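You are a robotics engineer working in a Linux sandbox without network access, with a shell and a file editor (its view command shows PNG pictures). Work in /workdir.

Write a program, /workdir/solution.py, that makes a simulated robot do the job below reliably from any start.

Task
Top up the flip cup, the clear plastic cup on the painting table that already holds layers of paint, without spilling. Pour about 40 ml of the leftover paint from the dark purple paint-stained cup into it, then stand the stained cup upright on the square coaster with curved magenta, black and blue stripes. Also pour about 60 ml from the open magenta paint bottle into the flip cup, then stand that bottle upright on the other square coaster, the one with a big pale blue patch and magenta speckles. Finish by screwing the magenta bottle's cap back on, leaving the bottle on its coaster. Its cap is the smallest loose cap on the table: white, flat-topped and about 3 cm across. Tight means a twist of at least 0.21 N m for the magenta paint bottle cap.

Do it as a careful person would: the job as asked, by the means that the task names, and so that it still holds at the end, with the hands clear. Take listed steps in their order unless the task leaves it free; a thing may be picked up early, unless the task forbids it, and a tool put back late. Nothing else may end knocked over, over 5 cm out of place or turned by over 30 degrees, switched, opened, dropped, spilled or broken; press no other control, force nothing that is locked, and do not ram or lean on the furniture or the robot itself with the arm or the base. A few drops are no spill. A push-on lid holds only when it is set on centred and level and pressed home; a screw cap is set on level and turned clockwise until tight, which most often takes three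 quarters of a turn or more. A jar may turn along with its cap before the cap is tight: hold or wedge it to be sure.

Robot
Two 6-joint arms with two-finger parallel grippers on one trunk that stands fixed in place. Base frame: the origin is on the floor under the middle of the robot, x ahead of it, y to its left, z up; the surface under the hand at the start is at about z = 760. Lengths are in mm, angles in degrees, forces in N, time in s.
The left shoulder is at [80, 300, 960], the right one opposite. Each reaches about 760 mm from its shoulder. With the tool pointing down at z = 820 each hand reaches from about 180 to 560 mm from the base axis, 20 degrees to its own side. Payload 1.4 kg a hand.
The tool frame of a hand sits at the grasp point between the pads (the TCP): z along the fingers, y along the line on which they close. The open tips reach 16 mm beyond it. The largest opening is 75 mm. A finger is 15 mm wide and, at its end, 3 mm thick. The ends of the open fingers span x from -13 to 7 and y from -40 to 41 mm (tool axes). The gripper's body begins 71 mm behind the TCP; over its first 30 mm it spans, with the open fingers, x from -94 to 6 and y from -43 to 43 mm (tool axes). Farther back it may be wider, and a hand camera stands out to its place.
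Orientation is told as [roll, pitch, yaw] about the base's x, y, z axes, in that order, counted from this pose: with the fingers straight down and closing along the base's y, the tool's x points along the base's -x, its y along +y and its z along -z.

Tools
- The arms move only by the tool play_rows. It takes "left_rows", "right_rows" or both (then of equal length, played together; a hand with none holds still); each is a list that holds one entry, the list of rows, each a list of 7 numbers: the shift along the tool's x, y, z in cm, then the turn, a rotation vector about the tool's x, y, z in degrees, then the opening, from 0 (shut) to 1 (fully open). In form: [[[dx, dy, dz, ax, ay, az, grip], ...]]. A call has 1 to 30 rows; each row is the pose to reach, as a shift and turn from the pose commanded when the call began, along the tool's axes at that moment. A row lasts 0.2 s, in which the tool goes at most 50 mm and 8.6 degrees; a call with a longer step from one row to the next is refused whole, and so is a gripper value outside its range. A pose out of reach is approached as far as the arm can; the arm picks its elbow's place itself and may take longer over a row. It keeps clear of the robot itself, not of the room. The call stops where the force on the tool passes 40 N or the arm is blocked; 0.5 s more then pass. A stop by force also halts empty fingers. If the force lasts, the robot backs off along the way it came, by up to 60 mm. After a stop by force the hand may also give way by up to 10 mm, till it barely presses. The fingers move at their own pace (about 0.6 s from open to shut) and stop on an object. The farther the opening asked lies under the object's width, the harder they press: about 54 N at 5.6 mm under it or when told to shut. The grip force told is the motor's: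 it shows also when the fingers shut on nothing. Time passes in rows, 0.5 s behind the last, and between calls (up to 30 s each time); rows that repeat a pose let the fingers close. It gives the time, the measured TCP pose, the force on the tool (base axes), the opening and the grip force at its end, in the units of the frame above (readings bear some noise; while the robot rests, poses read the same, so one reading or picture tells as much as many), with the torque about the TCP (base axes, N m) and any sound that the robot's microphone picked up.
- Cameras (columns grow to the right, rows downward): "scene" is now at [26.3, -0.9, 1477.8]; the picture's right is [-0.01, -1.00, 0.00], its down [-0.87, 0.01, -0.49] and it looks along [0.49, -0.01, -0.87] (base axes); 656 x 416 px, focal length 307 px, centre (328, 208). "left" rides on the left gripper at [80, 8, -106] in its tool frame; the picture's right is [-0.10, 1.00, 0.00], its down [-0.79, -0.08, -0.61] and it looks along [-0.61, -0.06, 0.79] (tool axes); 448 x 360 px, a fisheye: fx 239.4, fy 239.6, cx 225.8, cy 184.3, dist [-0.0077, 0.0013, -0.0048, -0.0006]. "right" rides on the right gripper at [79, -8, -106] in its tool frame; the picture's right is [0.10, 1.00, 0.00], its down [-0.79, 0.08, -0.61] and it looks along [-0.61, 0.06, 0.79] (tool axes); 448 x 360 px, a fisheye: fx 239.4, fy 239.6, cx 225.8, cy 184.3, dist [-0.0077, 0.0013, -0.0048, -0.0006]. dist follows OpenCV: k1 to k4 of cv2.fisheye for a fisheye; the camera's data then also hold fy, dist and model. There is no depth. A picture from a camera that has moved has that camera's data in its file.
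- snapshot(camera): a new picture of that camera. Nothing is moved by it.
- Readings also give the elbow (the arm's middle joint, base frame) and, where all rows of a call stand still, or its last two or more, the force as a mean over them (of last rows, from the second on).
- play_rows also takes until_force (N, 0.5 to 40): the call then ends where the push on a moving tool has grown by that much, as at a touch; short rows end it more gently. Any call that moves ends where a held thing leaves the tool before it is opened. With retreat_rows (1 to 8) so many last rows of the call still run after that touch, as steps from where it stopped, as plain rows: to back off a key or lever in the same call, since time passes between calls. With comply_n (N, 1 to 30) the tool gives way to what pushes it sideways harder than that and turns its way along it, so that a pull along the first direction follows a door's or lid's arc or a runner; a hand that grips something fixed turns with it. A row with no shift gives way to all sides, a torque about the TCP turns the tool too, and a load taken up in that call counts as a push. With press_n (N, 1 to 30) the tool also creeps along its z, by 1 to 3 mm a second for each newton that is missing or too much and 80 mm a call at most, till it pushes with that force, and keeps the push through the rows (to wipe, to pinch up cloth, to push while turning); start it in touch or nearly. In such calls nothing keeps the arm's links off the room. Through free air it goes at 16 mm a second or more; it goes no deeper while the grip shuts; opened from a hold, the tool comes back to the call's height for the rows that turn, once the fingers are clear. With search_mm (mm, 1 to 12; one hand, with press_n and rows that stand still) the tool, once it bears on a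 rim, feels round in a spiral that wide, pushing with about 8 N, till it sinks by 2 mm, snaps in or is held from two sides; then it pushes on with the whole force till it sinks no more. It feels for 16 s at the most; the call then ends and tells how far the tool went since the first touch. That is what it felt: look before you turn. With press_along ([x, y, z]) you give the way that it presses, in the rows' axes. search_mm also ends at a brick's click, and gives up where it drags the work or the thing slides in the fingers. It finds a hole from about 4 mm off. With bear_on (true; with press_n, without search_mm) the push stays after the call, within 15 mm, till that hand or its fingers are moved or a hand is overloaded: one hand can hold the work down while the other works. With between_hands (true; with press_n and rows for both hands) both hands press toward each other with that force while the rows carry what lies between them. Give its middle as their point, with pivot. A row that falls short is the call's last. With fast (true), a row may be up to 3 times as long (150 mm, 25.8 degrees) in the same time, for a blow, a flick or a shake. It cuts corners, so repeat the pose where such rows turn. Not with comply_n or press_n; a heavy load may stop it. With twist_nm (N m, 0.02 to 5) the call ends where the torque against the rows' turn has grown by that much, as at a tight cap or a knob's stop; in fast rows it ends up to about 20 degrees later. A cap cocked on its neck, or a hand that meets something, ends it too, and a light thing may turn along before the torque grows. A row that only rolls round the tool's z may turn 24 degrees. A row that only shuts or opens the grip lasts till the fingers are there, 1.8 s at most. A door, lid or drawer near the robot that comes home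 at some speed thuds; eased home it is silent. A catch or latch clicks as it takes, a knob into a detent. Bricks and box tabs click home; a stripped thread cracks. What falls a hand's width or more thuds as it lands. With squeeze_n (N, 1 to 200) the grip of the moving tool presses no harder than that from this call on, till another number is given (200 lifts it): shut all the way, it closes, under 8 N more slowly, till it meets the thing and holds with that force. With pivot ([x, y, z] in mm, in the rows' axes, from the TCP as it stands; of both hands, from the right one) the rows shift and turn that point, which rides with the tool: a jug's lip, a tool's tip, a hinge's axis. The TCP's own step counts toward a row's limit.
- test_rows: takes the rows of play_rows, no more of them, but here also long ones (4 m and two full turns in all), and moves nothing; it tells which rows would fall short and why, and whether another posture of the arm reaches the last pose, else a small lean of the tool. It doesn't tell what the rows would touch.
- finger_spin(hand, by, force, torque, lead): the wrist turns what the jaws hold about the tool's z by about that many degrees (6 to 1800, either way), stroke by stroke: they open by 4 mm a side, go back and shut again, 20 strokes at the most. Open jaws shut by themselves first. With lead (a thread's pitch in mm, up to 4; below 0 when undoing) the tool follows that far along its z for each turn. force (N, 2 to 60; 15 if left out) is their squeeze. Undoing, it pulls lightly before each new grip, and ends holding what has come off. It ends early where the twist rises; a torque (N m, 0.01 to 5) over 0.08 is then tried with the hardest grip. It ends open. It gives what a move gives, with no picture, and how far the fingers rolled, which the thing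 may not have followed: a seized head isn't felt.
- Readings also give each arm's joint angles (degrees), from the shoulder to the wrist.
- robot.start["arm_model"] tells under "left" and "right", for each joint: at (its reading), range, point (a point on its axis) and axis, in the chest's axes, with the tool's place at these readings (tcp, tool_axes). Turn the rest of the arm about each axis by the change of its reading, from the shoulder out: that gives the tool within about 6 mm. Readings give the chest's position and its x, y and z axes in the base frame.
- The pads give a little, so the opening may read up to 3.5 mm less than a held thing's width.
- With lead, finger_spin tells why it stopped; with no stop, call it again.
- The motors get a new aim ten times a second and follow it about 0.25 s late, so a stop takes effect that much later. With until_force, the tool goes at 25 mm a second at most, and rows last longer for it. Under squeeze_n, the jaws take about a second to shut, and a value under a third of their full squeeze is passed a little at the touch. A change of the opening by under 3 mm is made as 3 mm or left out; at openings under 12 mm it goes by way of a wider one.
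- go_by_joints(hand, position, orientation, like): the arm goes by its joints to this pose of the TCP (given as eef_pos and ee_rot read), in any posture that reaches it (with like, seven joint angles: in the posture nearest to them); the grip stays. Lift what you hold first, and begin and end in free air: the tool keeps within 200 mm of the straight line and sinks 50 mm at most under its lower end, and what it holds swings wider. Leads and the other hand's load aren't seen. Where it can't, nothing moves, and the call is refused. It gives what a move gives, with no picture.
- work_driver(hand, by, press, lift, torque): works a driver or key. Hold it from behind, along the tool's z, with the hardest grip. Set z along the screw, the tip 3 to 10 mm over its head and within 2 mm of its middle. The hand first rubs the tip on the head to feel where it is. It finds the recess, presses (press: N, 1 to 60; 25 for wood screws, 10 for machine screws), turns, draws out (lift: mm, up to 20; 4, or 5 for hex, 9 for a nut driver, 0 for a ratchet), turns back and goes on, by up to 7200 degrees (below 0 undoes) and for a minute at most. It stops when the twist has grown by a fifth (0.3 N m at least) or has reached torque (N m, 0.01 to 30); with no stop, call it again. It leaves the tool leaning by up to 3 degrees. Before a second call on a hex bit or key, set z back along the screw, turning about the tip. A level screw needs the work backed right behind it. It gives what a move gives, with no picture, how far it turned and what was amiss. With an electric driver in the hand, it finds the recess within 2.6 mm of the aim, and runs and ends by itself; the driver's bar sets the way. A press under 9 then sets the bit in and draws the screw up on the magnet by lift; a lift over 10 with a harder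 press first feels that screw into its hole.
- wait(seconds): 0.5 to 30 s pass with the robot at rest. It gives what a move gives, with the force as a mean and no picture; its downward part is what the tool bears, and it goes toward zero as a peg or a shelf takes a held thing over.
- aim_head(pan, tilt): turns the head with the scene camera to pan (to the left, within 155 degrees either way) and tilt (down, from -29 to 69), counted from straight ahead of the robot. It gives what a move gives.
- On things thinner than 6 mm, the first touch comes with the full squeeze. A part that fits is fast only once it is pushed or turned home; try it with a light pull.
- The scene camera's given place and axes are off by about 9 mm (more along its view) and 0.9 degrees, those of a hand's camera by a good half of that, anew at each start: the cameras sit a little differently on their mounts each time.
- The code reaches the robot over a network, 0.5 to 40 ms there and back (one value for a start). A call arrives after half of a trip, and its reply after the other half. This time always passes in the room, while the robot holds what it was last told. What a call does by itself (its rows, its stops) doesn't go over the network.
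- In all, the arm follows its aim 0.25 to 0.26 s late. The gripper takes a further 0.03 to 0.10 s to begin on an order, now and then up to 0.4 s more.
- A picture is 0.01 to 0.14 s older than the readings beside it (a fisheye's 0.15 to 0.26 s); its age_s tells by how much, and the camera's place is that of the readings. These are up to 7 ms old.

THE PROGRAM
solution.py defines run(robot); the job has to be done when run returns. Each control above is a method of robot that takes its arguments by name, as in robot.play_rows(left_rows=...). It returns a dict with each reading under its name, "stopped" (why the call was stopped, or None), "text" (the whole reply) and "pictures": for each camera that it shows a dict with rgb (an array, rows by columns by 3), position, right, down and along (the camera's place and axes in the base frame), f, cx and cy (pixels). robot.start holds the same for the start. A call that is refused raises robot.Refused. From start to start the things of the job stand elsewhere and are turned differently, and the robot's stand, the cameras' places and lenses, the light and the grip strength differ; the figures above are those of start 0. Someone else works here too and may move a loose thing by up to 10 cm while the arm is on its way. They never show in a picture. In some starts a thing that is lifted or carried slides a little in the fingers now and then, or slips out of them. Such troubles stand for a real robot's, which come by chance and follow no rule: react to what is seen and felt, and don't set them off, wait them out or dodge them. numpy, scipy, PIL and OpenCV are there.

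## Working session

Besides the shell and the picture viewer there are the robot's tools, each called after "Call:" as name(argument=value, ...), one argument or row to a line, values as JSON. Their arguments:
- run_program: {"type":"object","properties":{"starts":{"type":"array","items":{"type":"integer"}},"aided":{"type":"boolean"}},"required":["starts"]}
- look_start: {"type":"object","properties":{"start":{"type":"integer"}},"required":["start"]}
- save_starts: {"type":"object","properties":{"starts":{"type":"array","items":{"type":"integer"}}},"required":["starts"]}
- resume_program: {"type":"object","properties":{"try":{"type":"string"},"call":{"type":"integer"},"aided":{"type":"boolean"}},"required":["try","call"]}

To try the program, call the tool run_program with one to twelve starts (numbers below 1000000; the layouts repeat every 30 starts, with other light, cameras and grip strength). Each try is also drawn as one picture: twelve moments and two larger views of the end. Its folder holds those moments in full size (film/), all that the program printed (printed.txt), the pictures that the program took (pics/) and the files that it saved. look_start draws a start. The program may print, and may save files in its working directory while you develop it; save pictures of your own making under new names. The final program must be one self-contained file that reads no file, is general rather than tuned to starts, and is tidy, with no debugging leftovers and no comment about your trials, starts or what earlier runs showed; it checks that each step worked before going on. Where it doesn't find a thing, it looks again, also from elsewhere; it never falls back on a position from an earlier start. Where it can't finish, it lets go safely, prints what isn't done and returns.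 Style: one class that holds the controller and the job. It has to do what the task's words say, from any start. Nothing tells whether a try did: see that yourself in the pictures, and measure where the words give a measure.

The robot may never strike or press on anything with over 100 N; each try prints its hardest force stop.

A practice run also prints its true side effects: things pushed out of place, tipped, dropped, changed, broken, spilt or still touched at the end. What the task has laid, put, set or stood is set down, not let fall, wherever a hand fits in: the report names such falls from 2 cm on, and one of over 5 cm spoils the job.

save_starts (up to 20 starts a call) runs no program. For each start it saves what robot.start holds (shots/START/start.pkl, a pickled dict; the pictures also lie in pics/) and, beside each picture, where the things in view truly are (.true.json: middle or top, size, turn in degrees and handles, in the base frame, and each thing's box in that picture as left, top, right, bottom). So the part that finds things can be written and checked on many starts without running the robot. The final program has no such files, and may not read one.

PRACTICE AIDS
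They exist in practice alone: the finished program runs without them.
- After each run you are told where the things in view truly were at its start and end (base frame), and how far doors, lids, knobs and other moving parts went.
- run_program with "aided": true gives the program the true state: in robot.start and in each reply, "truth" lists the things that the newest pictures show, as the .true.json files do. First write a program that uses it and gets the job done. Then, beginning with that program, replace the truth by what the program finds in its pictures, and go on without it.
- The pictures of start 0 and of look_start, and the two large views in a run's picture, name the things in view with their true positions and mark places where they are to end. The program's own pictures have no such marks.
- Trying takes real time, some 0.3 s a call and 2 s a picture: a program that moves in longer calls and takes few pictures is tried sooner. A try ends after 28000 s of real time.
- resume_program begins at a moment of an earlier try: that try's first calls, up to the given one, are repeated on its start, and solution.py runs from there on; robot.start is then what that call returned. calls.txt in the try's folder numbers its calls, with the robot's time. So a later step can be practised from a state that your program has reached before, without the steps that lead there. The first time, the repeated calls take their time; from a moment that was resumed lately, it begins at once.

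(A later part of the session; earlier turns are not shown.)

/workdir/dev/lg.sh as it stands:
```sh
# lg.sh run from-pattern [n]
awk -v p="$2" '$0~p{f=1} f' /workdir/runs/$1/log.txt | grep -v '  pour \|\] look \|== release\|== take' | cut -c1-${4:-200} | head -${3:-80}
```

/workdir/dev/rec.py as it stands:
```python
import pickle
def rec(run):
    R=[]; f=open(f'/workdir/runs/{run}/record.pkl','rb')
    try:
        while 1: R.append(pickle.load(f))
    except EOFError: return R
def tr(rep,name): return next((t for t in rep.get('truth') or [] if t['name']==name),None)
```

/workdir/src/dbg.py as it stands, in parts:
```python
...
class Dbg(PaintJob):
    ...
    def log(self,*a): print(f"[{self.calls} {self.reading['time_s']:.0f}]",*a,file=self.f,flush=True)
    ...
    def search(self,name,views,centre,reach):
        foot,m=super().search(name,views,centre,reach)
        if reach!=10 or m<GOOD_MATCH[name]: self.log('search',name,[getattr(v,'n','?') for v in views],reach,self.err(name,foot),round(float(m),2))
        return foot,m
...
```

```bash
cd /workdir; d=$(ls runs | tail -1); grep -v 'hold cap' runs/$d/log.txt | cut -c1-330
```

```text
[314 375] travel right [431.4  14.1 993.1] [ 39.  42.  42.  75.  69. -55.]
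[319 386]   mouth [429.5  19.9 937. ] d [-1.4  1.5  0. ] rel [-1.6 -3.4 30.9] true rel [-2.  -1.  28.5] tilts 1 0
[325 390]   mouth [429.6  18.7 937. ] d [ 0.1 -1.2  0. ] rel [ 0.   2.4 29.2] true rel [ 0.   4.  27.5] tilts 1 0
[334 398]   lowered [0.5 0.5 0.7] [3.5, 1.9, 6.2] true rel [4.  2.  0.5] tilts 2 0
[336 416] >> play_rows ['the right tool went since the first touch: [-0.4, 0.6, 1.1]']
[338 417] SEARCH (3, 0) 6 18 [5.3 4.5 1.9] [-0.7, -2.1, 7.1] true rel [4.  3.  1.5] tilts 10 0 30.4
[345 425]   mouth [429.6  20.  937. ] d [0.  1.3 0. ] rel [-1.9  1.4 27.9] true rel [-2.   3.  25.5] tilts 1 0
[355 434]   lowered [0.7 0.5 1.9] [6.3, 3.6, 5.2] true rel [2.  4.  0.5] tilts 1 0
[357 452] >> play_rows ['the right tool went since the first touch: [-1.1, -0.7, 0.0]']
[359 453] SEARCH (0, 3) 6 18 [0.1 2.9 1.3] [1.8, 0.8, 7.2] true rel [1.  3.  0.5] tilts 1 0 30.4
[366 461]   mouth [429.9  20.  937. ] d [0.3 0.  0. ] rel [-3.3 -1.4 26.7] true rel [-3.   0.  24.5] tilts 1 0
[375 469]   lowered [0.3 1.3 0.6] [5.3, 3.1, 6.0] true rel [-1.   1.  -0.5] tilts 1 0
[377 473] >> play_rows ['the right tool went since the first touch: [-0.2, -3.3, -9.9]', 'stopped in row 3 (right hand): it sank and bears again, or is held from two sides; the commanded pose is now the measured one']
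[380 476] SEARCH (-3, 0) 6 5 [-2.7 -3.9 -9.1] [0.4, 0.5, -0.1] true rel [ -1.   -1.  -10.5] tilts 1 1 30.4
[386 481]   mouth [427.8  17.9 937. ] d [-2.1 -2.1  0. ] rel [ 1.6  2.8 26.5] true rel [ 1.   4.  24.5] tilts 2 0
[400 494]   lowered [-0.5 -1.  -9.5] [1.5, 1.3, 2.5] true rel [ -1.   -1.  -10.5] tilts 1 1
[402 512] >> play_rows ['the right tool went since the first touch: [-2.6, -1.5, -0.4]']
[404 514] SEARCH (0, -3) 6 18 [ -3.   -1.1 -10. ] [-2.8, -2.9, 5.0] true rel [ -2.   -2.  -11.5] tilts 2 2 30.4
[411 520]   mouth [428.9  16.  937. ] d [ 1.1 -1.9  0. ] rel [-4.   0.2 27.6] true rel [-2.   2.  24.5] tilts 1 1
[419 528]   lowered [1.2 0.8 3.1] [9.0, 7.4, 5.6] true rel [6.  6.  0.5] tilts 1 1
[421 546] >> play_rows ['the right tool went since the first touch: [-0.9, 0.2, 0.4]']
[423 547] SEARCH (3, 3) 9 18 [4.2 5.1 1.5] [-4.3, -5.4, 6.8] true rel [6.  6.  1.5] tilts 3 1 30.4
[430 554]   mouth [428.6  16.5 937. ] d [-0.4  0.5  0. ] rel [-2.8 -0.6 23.6] true rel [-1.   4.  20.5] tilts 1 1
[439 562]   lowered [0.4 0.5 1.7] [6.2, 3.4, 7.3] true rel [-1.   0.   0.5] tilts 0 1
[441 575] >> play_rows ['the right tool went since the first touch: [0.5, 0.2, -10.6]', 'stopped in row 3 (right hand): it sank and bears again, or is held from two sides; the commanded pose is now the measured one']
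[444 577] SEARCH (-3, -3) 9 14 [-2.  -1.9 -8.4] [-0.5, -0.7, 0.3] true rel [  1.    0.  -10.5] tilts 0 0 30.4
[451 584]   mouth [427.4  18.1 937. ] d [-1.1  1.6  0. ] rel [-1.  -1.1 24.7] true rel [ 0.   3.  21.5] tilts 2 1
```

```bash
cd /workdir && ls -l --time-style=full-iso runs/028_start4 | awk '{print $7,$9}' | sort | sed -n '2,4p;$p'; ls -ld --time-style=full-iso runs/02[0-8]*/calls.txt | awk '{print $7,$9}'; uptime
```

```text
00:00:00.000000000 calls.txt
00:00:00.000000000 film.png
12:07:09.329643877 solution.py
14:07:24.810793602 film
00:00:00.000000000 runs/020_start0/calls.txt
00:00:00.000000000 runs/020_start2/calls.txt
00:00:00.000000000 runs/020_start4/calls.txt
00:00:00.000000000 runs/020_start6/calls.txt
00:00:00.000000000 runs/021_start6/calls.txt
00:00:00.000000000 runs/022_start6/calls.txt
00:00:00.000000000 runs/023_start6/calls.txt
00:00:00.000000000 runs/024_start2/calls.txt
00:00:00.000000000 runs/025_start2/calls.txt
00:00:00.000000000 runs/026_start0/calls.txt
00:00:00.000000000 runs/027_start0/calls.txt
00:00:00.000000000 runs/028_start4/calls.txt
 14:08:11 up 12:39,  0 users,  load average: 0.00, 0.00, 0.00
```

```bash
cd /workdir && ls -ld --time-style=full-iso runs/0[12]*/solution.py runs/0[12]*/film | awk '{print substr($7,1,8),$9}' | grep -v 'runs/01[0-4]' | sed 's/runs.//' | paste - - | awk '{print $2,$3,"->",$1}' | tail -28
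```

```text
015_start18/film 06:24:20 -> 06:25:35
015_start2/film 06:22:45 -> 06:24:08
015_start6/film 06:23:26 -> 06:24:44
015_start7/film 06:22:39 -> 06:24:00
015_start8/film 06:24:11 -> 06:25:24
015_start9/film 06:23:35 -> 06:24:49
016_start1/film 06:41:09 -> 06:44:41
017_start0/film 06:57:45 -> 07:16:20
017_start1/film 06:57:44 -> 07:14:28
017_start2/film 06:57:46 -> 07:15:24
017_start3/film 06:57:46 -> 07:14:55
018_start0/film 07:22:31 -> 07:22:55
019_start0/film 07:25:43 -> 08:14:14
019_start1/film 07:25:42 -> 08:18:27
019_start2/film 07:25:44 -> 08:41:22
019_start3/film 07:25:43 -> 08:36:07
020_start0/film 09:00:28 -> 09:54:36
020_start2/film 09:00:28 -> 09:44:27
020_start4/film 09:00:27 -> 09:59:00
020_start6/film 09:00:29 -> 09:37:35
021_start6/film 10:01:31 -> 10:04:01
022_start6/film 10:04:36 -> 10:09:52
023_start6/film 10:10:24 -> 10:40:50
024_start2/film 10:42:20 -> 10:48:59
025_start2/film 10:49:23 -> 11:13:55
026_start0/film 11:14:29 -> 11:22:23
027_start0/film 11:22:47 -> 11:59:22
028_start4/film 12:07:09 -> 14:07:24
```

```bash
cd /workdir && ls -ld --time-style=full-iso runs/01[0-5]*/solution.py runs/01[0-5]*/film | awk '{print substr($7,1,8),$9}' | sed 's/runs.//' | paste - - | awk '{print $3,"->",$1,$2}' | sort | tail -42; ls -l --time-style=full-iso runs/020_start4/pics | awk '{print $7}' | sort | uniq -c | head -3; tail -3 runs/017_start0/calls.txt; tail -2 runs/016_start1/calls.txt; for r in runs/017* runs/019* runs/020*; do tail -1 $r/calls.txt | cut -c1-60; done
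```

```text
04:38:57 -> 05:12:26 010_start0/film
05:14:29 -> 05:56:39 011_start0/film
06:02:58 -> 06:05:06 012_start1/film
06:02:59 -> 06:05:07 012_start4/film
06:02:59 -> 06:05:12 012_start2/film
06:02:59 -> 06:05:12 012_start3/film
06:18:45 -> 06:19:39 013_start5/film
06:18:46 -> 06:19:03 013_start4/film
06:20:27 -> 06:21:22 014_start4/film
06:22:31 -> 06:23:53 015_start0/film
06:22:39 -> 06:24:00 015_start7/film
06:22:41 -> 06:24:01 015_start1/film
06:22:45 -> 06:24:08 015_start2/film
06:23:26 -> 06:24:44 015_start6/film
06:23:35 -> 06:24:49 015_start9/film
06:23:35 -> 06:24:57 015_start13/film
06:23:36 -> 06:24:54 015_start14/film
06:24:11 -> 06:25:24 015_start8/film
06:24:19 -> 06:25:35 015_start16/film
06:24:20 -> 06:25:35 015_start18/film
06:24:28 -> 06:25:41 015_start15/film
      1 
    248 00:00:00.000000000
161 193.8 s snapshot
162 201.0 s play_rows
163 201.7 s play_rows
61 108.4 s wait
62 108.4 s snapshot
163 201.7 s play_rows
139 192.7 s play_rows
157 195.4 s play_rows
141 191.7 s play_rows
428 654.7 s play_rows
381 544.3 s play_rows
593 949.8 s play_rows
622 1084.0 s play_rows
384 505.8 s play_rows
388 504.2 s play_rows
473 573.0 s play_rows
363 495.8 s play_rows
```

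```bash
cd /workdir && cat > dev/t46.py <<'E'
import re,glob,numpy as np
np.set_printoptions(precision=1,suppress=True)
def arr(s): return np.array(s.split(),float)
for f in sorted(glob.glob('runs/020*/log.txt')):
    az=None
    for l in open(f):
        m=re.search(r'== seat_cap (\S+)',l)
        if m: az=np.radians(float(m[1])); H=np.array([[np.cos(az),np.sin(az),0],[-np.sin(az),np.cos(az),0],[0,0,1]]); print(f,m[1])
        m=re.search(r'mouth \[(.*?)\] d .*? rel \[(.*?)\] true rel \[(.*?)\] tilts (\d+) (\d+)',l)
        if m: print('   mouth z',arr(m[1])[2],'true-est (fwd,left,up)',H@(arr(m[3])-arr(m[2])),m[4],m[5])
        m=re.search(r'lowered \[(.*?)\] (\[.*?\]) true rel \[(.*?)\]',l)
        if m: print('   LOW est',H@arr(m[1]),'true',H@arr(m[3]),m[2])
E
python3 dev/t46.py; grep -h 'seat_cap\|mouth\|lowered' runs/019_start1/log.txt | head -8 | cut -c1-200
python3 - <<'E'
import sys; sys.path.insert(0,'/workdir/dev')
from rec import *
import numpy as np
R=rec('020_start4')
for n,t,a,r in R[329:342]+R[412:426]:
    c=tr(r,'magenta paint bottle cap')
    print(n,t,len(a.get('right_rows',[[]])[0]),r['right_eef_pos'] if 'right_eef_pos' in r else '',r.get('right_wrist_force'),c and c['centre'])
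E
```

```text
runs/020_start0/log.txt 80
   mouth z 937.0 true-est (fwd,left,up) [0.5 0.3 0. ] 0 0
   mouth z 937.0 true-est (fwd,left,up) [ 0.4  0.6 -0.9] 1 0
   LOW est [ 1.5 -1.3 -0.3] true [ 2.3 -1.6  0.5] [0.8, 1.3, 1.5]
   mouth z 936.7 true-est (fwd,left,up) [ 0.3  0.5 -0.4] 1 0
   mouth z 936.7 true-est (fwd,left,up) [ 0.6  0.9 -0.7] 1 0
   LOW est [-0.3 -0.7 -9.8] true [  1.    0.2 -10.5] [5.3, 4.3, 4.2]
runs/020_start2/log.txt 104
   mouth z 937.0 true-est (fwd,left,up) [ 1.7 -0.6 -1.6] 1 1
   mouth z 937.0 true-est (fwd,left,up) [ 1.3 -0.6 -1. ] 0 1
   LOW est [ 0.3 -0.4  1.1] true [ 0.5 -2.2  0.5] [3.3, 1.9, 4.3]
   mouth z 938.1 true-est (fwd,left,up) [-0.2 -0.3  0.9] 0 1
   mouth z 938.1 true-est (fwd,left,up) [-0.9 -0.5  0.2] 1 1
   LOW est [ -0.    1.1 -12.1] true [ -1.    0.2 -10.5] [0.4, 1.0, 7.0]
runs/020_start4/log.txt 96
   mouth z 937.0 true-est (fwd,left,up) [ 2.6 -0.4 -1.9] 1 0
   mouth z 937.0 true-est (fwd,left,up) [ 2.  -0.6 -2.2] 1 0
   LOW est [0.6 1.4 0.2] true [ 2.  -0.2  0.5] [-6.0, -3.5, -1.4]
   mouth z 937.2 true-est (fwd,left,up) [ 0.5  0.2 -0.9] 1 0
   mouth z 937.2 true-est (fwd,left,up) [ 1.2  0.1 -1.1] 2 0
   LOW est [ 0.2 -0.3  0.3] true [ 1.9 -1.2  0.5] [-4.8, -4.2, -0.8]
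   mouth z 937.5 true-est (fwd,left,up) [-0.1 -0.5 -1.1] 1 0
   mouth z 937.5 true-est (fwd,left,up) [ 0.9 -0.4 -1.1] 1 0
   LOW est [0.9 0.1 0. ] true [ 2.  -0.2  0.5] [2.6, 1.2, 4.1]
   mouth z 937.5 true-est (fwd,left,up) [ 0.5 -0.3 -1.3] 0 0
   mouth z 937.5 true-est (fwd,left,up) [ 0.6 -0.2 -1.7] 1 0
   LOW est [-0.8 -0.6  0.7] true [ 1.9 -1.2  0.5] [-4.4, -3.3, -1.2]
   mouth z 938.1 true-est (fwd,left,up) [ 0.3 -0.2 -0.5] 1 0
   mouth z 938.1 true-est (fwd,left,up) [ 0.4 -0.2 -0.5] 0 0
   LOW est [ -0.5   0.6 -10.2] true [  0.1   1.  -10.5] [5.6, 4.3, 4.6]
runs/020_start6/log.txt 80
   mouth z 937.0 true-est (fwd,left,up) [ 1.9  0.7 -0.6] 1 0
   mouth z 937.0 true-est (fwd,left,up) [ 1.2  0.1 -1. ] 0 0
   LOW est [  0.    0.5 -10.2] true [  0.    0.  -10.5] [1.1, 0.5, 4.3]
[306 384] == seat_cap
[315 397]   mouth [427.2 -13.5 937. ] [0. 0. 0.] [ 6.8 -2.8]
[322 404]   mouth [427.2 -13.5 937. ] [0. 0. 0.] [ 6.8 -2.8]
[335 437]   mouth [427.2 -13.5 937. ] [0. 0. 0.] [ 5.8 -3.8]
[339 441]   mouth [427.2 -13.5 937. ] [0. 0. 0.] [ 5.8 -3.8]
[354 474]   mouth [427.2 -13.5 937. ] [0. 0. 0.] [ 5.8 -4.8]
[359 478]   mouth [427.2 -13.5 937. ] [0. 0. 0.] [ 5.8 -4.8]
[372 513]   mouth [427.2 -13.5 937. ] [0. 0. 0.] [ -1.2 -12.8]
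330 play_rows 1 [430.8, 37.9, 981.4] [-5.5, -3.7, -4.3] [431.0, 23.0, 951.0]
331 play_rows 1 [430.0, 37.0, 984.7] [1.5, 1.1, -0.8] [430.0, 22.0, 953.0]
332 play_rows 1 [430.5, 37.0, 983.2] [3.4, 1.2, 3.4] [432.0, 21.0, 953.0]
333 play_rows 1 [428.8, 37.6, 977.8] [4.8, 3.1, 1.7] [429.0, 22.0, 947.0]
334 play_rows 1 [430.1, 36.8, 977.6] [-5.7, -3.6, -3.9] [431.0, 22.0, 947.0]
335 play_rows 1 [430.6, 37.7, 981.8] [0.9, 0.4, -0.7] [432.0, 22.0, 951.0]
336 play_rows 1 [429.3, 37.4, 976.1] [6.3, 4.6, 4.6] [430.0, 22.0, 946.0]
337 play_rows 1 [430.3, 35.5, 978.9] [-9.2, -5.5, -4.7] [432.0, 20.0, 949.0]
338 play_rows 2 [430.8, 38.8, 976.3] [2.2, 1.6, 2.7] [432.0, 22.0, 946.0]
339 play_rows 2 [431.3, 37.4, 977.1] [6.2, 4.8, 3.8] [432.0, 22.0, 946.0]
340 play_rows 2 [428.7, 37.6, 975.4] [-6.0, -3.5, -1.4] [431.0, 21.0, 946.0]
341 play_rows 2 [429.6, 36.0, 979.6] [-9.4, -6.5, -4.6] [431.0, 20.0, 950.0]
342 play_rows 5 [429.8, 36.7, 1009.8] [-7.9, -5.2, -4.5] [431.0, 21.0, 979.0]
413 play_rows 3 [430.6, 36.5, 984.5] [9.0, 5.4, 3.0] [433.0, 19.0, 953.0]
414 play_rows 1 [431.0, 36.9, 978.2] [-2.4, -0.4, -2.1] [432.0, 21.0, 947.0]
415 play_rows 1 [429.8, 35.0, 978.2] [3.9, 3.2, 0.1] [431.0, 19.0, 947.0]
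416 play_rows 1 [433.2, 37.8, 980.9] [2.8, 1.1, 2.0] [435.0, 21.0, 950.0]
417 play_rows 1 [429.0, 35.6, 978.9] [-0.4, -2.2, 0.0] [431.0, 18.0, 949.0]
418 play_rows 1 [432.5, 36.7, 978.2] [4.4, 2.3, 2.1] [434.0, 21.0, 948.0]
419 play_rows 2 [429.5, 36.3, 972.6] [10.2, 8.0, 3.2] [431.0, 19.0, 941.0]
420 play_rows 2 [431.1, 35.5, 968.4] [7.2, 4.6, 1.3] [432.0, 19.0, 937.0]
421 play_rows 2 [429.5, 37.0, 966.3] [5.1, 4.2, 2.4] [432.0, 20.0, 935.0]
422 play_rows 2 [430.9, 35.4, 965.2] [4.0, 2.6, 1.7] [432.0, 20.0, 935.0]
423 play_rows 2 [430.5, 35.6, 965.4] [5.6, 4.3, 4.6] [431.0, 20.0, 935.0]
424 play_rows 2 [429.8, 35.2, 965.1] [-2.0, -0.4, -0.7] [431.0, 19.0, 935.0]
425 play_rows 20 [423.8, 37.8, 967.7] [2.7, 0.3, 0.5] [432.0, 19.0, 934.0]
426 wait 0 [423.8, 37.8, 967.6] [1.8, 0.5, -0.1] [431.0, 19.0, 934.0]
```

```bash
cd /workdir && sh dev/lg.sh 020_start4 '== steady' 8 200; sh dev/lg.sh 020_start4 '== screw' 40 330 | sed 's/true rel//; s/  */ /g'; sh dev/lg.sh 020_start6 '== screw' 40 260 | grep swivel | sed 's/true rel//; s/  */ /g'
```

```text
[300 354] == steady_bottle
[302 355] travel left [328.   36.9 896.6] [ 46.  17. 105.  40. 104.  30.]
[305 361] search bottle [109] 15 [ 0.8 -0.3] 0.86
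[305 361] == reach_for left bottle 9
[305 361] travel left [375.6   9.5 871. ] [ 62.  33. 130. -51. 161.  21.]
[310 369] unregistered 110 left
[310 369] search bottle [110] 12 [-2.5 -0.5] 0.81
[313 374]   -> reach_for True 0s
[424 474] == screw 96 16
[425 478] >> play_rows ['right hand out of reach, approached as far as the arm can: row 15 (row 15: the arm would meet the other arm; short by 6.0 mm and 5.0 degrees)']
[426 479] swivel 16 57.3 True [ 0.9 -0. -0.4] [1.8, 0.5, -0.1] [0.11, 0.07, 0.06] 30.4 [ -1. 0. -11.5] tilts 0 0 [-69.0, -54.0]
[429 485] swivel 96 -57.3 False [-1.4 1.1 1.6] [-6.5, -3.6, -2.4] [0.01, -0.06, -0.03] 43.5 [ -1. 0. -11.5] tilts 0 0 [-69.0, -54.0]
[432 492] >> play_rows ['right hand out of reach, approached as far as the arm can: row 15 (row 15: the arm would meet the other arm; short by 6.0 mm and 5.0 degrees)']
[433 494] swivel 16 57.8 True [1.2 0.1 0.2] [2.2, -0.6, 0.0] [0.08, 0.07, 0.08] 30.7 [ 0. 0. -11.5] tilts 0 0 [-127.0, -54.0]
[436 500] swivel 96 -57.3 False [-2.5 -0.2 0.5] [-10.1, -6.3, -4.6] [0.01, -0.03, -0.05] 43.8 [ 0. 0. -11.5] tilts 0 0 [-127.0, -54.0]
[439 507] >> play_rows ['right hand out of reach, approached as far as the arm can: row 15 (row 15: the arm would meet the other arm; short by 6.0 mm and 5.0 degrees)']
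[440 509] swivel 16 58.7 True [1.6 0.2 0.5] [0.4, 0.2, -1.0] [0.16, 0.01, 0.1] 30.4 [ -1. 0. -12.5] tilts 0 0 [174.0, -54.0]
[443 515] swivel 96 -58.3 False [-1.6 -0.3 1.6] [-6.5, -3.7, -2.5] [0.0, -0.06, -0.05] 43.5 [ 0. 0. -12.5] tilts 0 0 [174.0, -54.0]
[446 522] >> play_rows ['right hand out of reach, approached as far as the arm can: row 15 (row 15: the arm would meet the other arm; short by 6.0 mm and 5.0 degrees)']
[447 524] swivel 16 56.8 True [1.6 0.3 0.8] [-1.6, -3.6, -1.6] [0.13, -0.01, 0.09] 30.2 [ 0. -1. -12.5] tilts 0 0 [117.0, -54.0]
[450 530] swivel 96 -57.0 False [-1.3 -0.1 0.8] [-5.4, -3.8, -2.6] [-0.01, -0.06, -0.05] 43.2 [ 0. -1. -12.5] tilts 0 0 [118.0, -54.0]
[452 535] >> play_rows ['stopped in row 9 (right hand): the torque grew by the amount asked; the commanded pose is now the measured one']
[453 537] swivel 16 31.4 True [0.6 0.9 0.4] [-2.2, -1.8, -2.2] [0.08, -0.06, -0.08] 30.4 [ 0. 0. -13.5] tilts 0 0 [87.0, -54.0]
[456 541] swivel 96 -31.5 False [-1.7 0.5 0.8] [-6.7, -3.9, -1.4] [0.0, -0.04, -0.01] 43.5 [ 0. -1. -13.5] tilts 0 0 [87.0, -54.0]
[458 545] >> play_rows ['stopped in row 3 (right hand): the torque grew by the amount asked; the commanded pose is now the measured one']
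[459 546] swivel 16 1.7 True [-0.7 1.2 0.2] [-5.4, -3.0, -1.3] [0.07, -0.07, -0.15] 30.7 [ -1. -1. -13.5] tilts 1 1 [85.0, -54.0]
[462 549] swivel 96 -1.6 False [ 0.1 0.2 -1.4] [-4.7, -1.4, 0.0] [-0.02, -0.03, -0.03] 43.5 [ -1. -1. -13.5] tilts 1 1 [85.0, -54.0]
[464 553] >> play_rows ['stopped in row 3 (right hand): the torque grew by the amount asked; the commanded pose is now the measured one']
[465 554] swivel 16 1.7 True [-1.2 0.8 -0.9] [-4.6, -2.6, -2.4] [0.07, -0.13, -0.12] 30.7 [ -1. -1. -13.5] tilts 1 1 [83.0, -54.0]
[465 554] -> screw 265.51088147216774 0s
[468 558] travel right [ 340. -340. 1015.] [ -9. -9. 103. 61. 86. -9.]
[472 568] travel left [ 340. 340. 1015.] [-7. -1. 97. 69. 89. -6.]
[473 573] PRINT The job is done.
[326 411] swivel 0 79.6 False [-0.5 1.2 -0.7] [-1.1, -2.6, -2.0] [0.12, 0.01, 0.1] 30.4 [ 0. 0. -11.5] tilts 0 0 [-106.0, -77.0]
[329 418] swivel 80 -79.6 False [-1.4 0.3 -0.1] [-1.4, 0.3, 0.6] [-0.03, 0.04, -0.05] 43.4 [ 0. 0. -11.5] tilts 0 0 [-106.0, -77.0]
[331 426] swivel 0 79.9 False [-0. 0.5 -0.2] [-4.2, -5.1, -0.1] [0.1, 0.0, 0.1] 30.6 [ -1. 0. -12.5] tilts 0 0 [174.0, -77.0]
[334 433] swivel 80 -79.6 False [-0.7 0. -1.4] [-8.7, -3.3, -3.4] [0.02, -0.06, -0.06] 43.6 [ -1. 0. -12.5] tilts 0 0 [174.0, -77.0]
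[336 442] swivel 0 80.1 False [-0. -0.1 -1.2] [-3.4, -5.0, -4.1] [0.17, 0.03, 0.08] 30.7 [ -1. 0. -12.5] tilts 1 1 [93.0, -78.0]
[339 449] swivel 80 -79.7 False [-0.5 0. 0.2] [-7.7, -3.4, -2.1] [-0.03, -0.06, -0.06] 43.7 [ -1. 0. -13.5] tilts 0 0 [94.0, -78.0]
[342 456] swivel 0 23.3 True [-0.3 1.7 0.4] [0.5, -0.2, -0.5] [0.04, 0.04, -0.08] 30.7 [ 0. 0. -13.5] tilts 1 1 [70.0, -78.0]
[345 461] swivel 80 -23.7 False [-0.1 0.5 -0.2] [-5.3, -2.4, -2.1] [-0.01, -0.07, -0.05] 43.7 [ 0. 0. -13.5] tilts 1 1 [70.0, -78.0]
[348 466] swivel 0 1.3 True [-1.9 0.6 0.2] [-3.0, -2.0, -2.6] [0.05, -0.06, -0.1] 30.7 [ -1. -1. -13.5] tilts 1 1 [69.0, -78.0]
[351 469] swivel 80 -0.9 False [-0. -0.7 0.9] [-6.3, -2.3, 0.0] [-0.02, 0.01, -0.07] 43.7 [ -1. -1. -13.5] tilts 1 1 [69.0, -78.0]
[354 474] swivel 0 1.0 True [-2. 0.6 1.2] [-4.8, -1.0, -3.1] [0.07, -0.05, -0.12] 30.7 [ 0. -1. -13.5] tilts 1 1 [68.0, -78.0]
```

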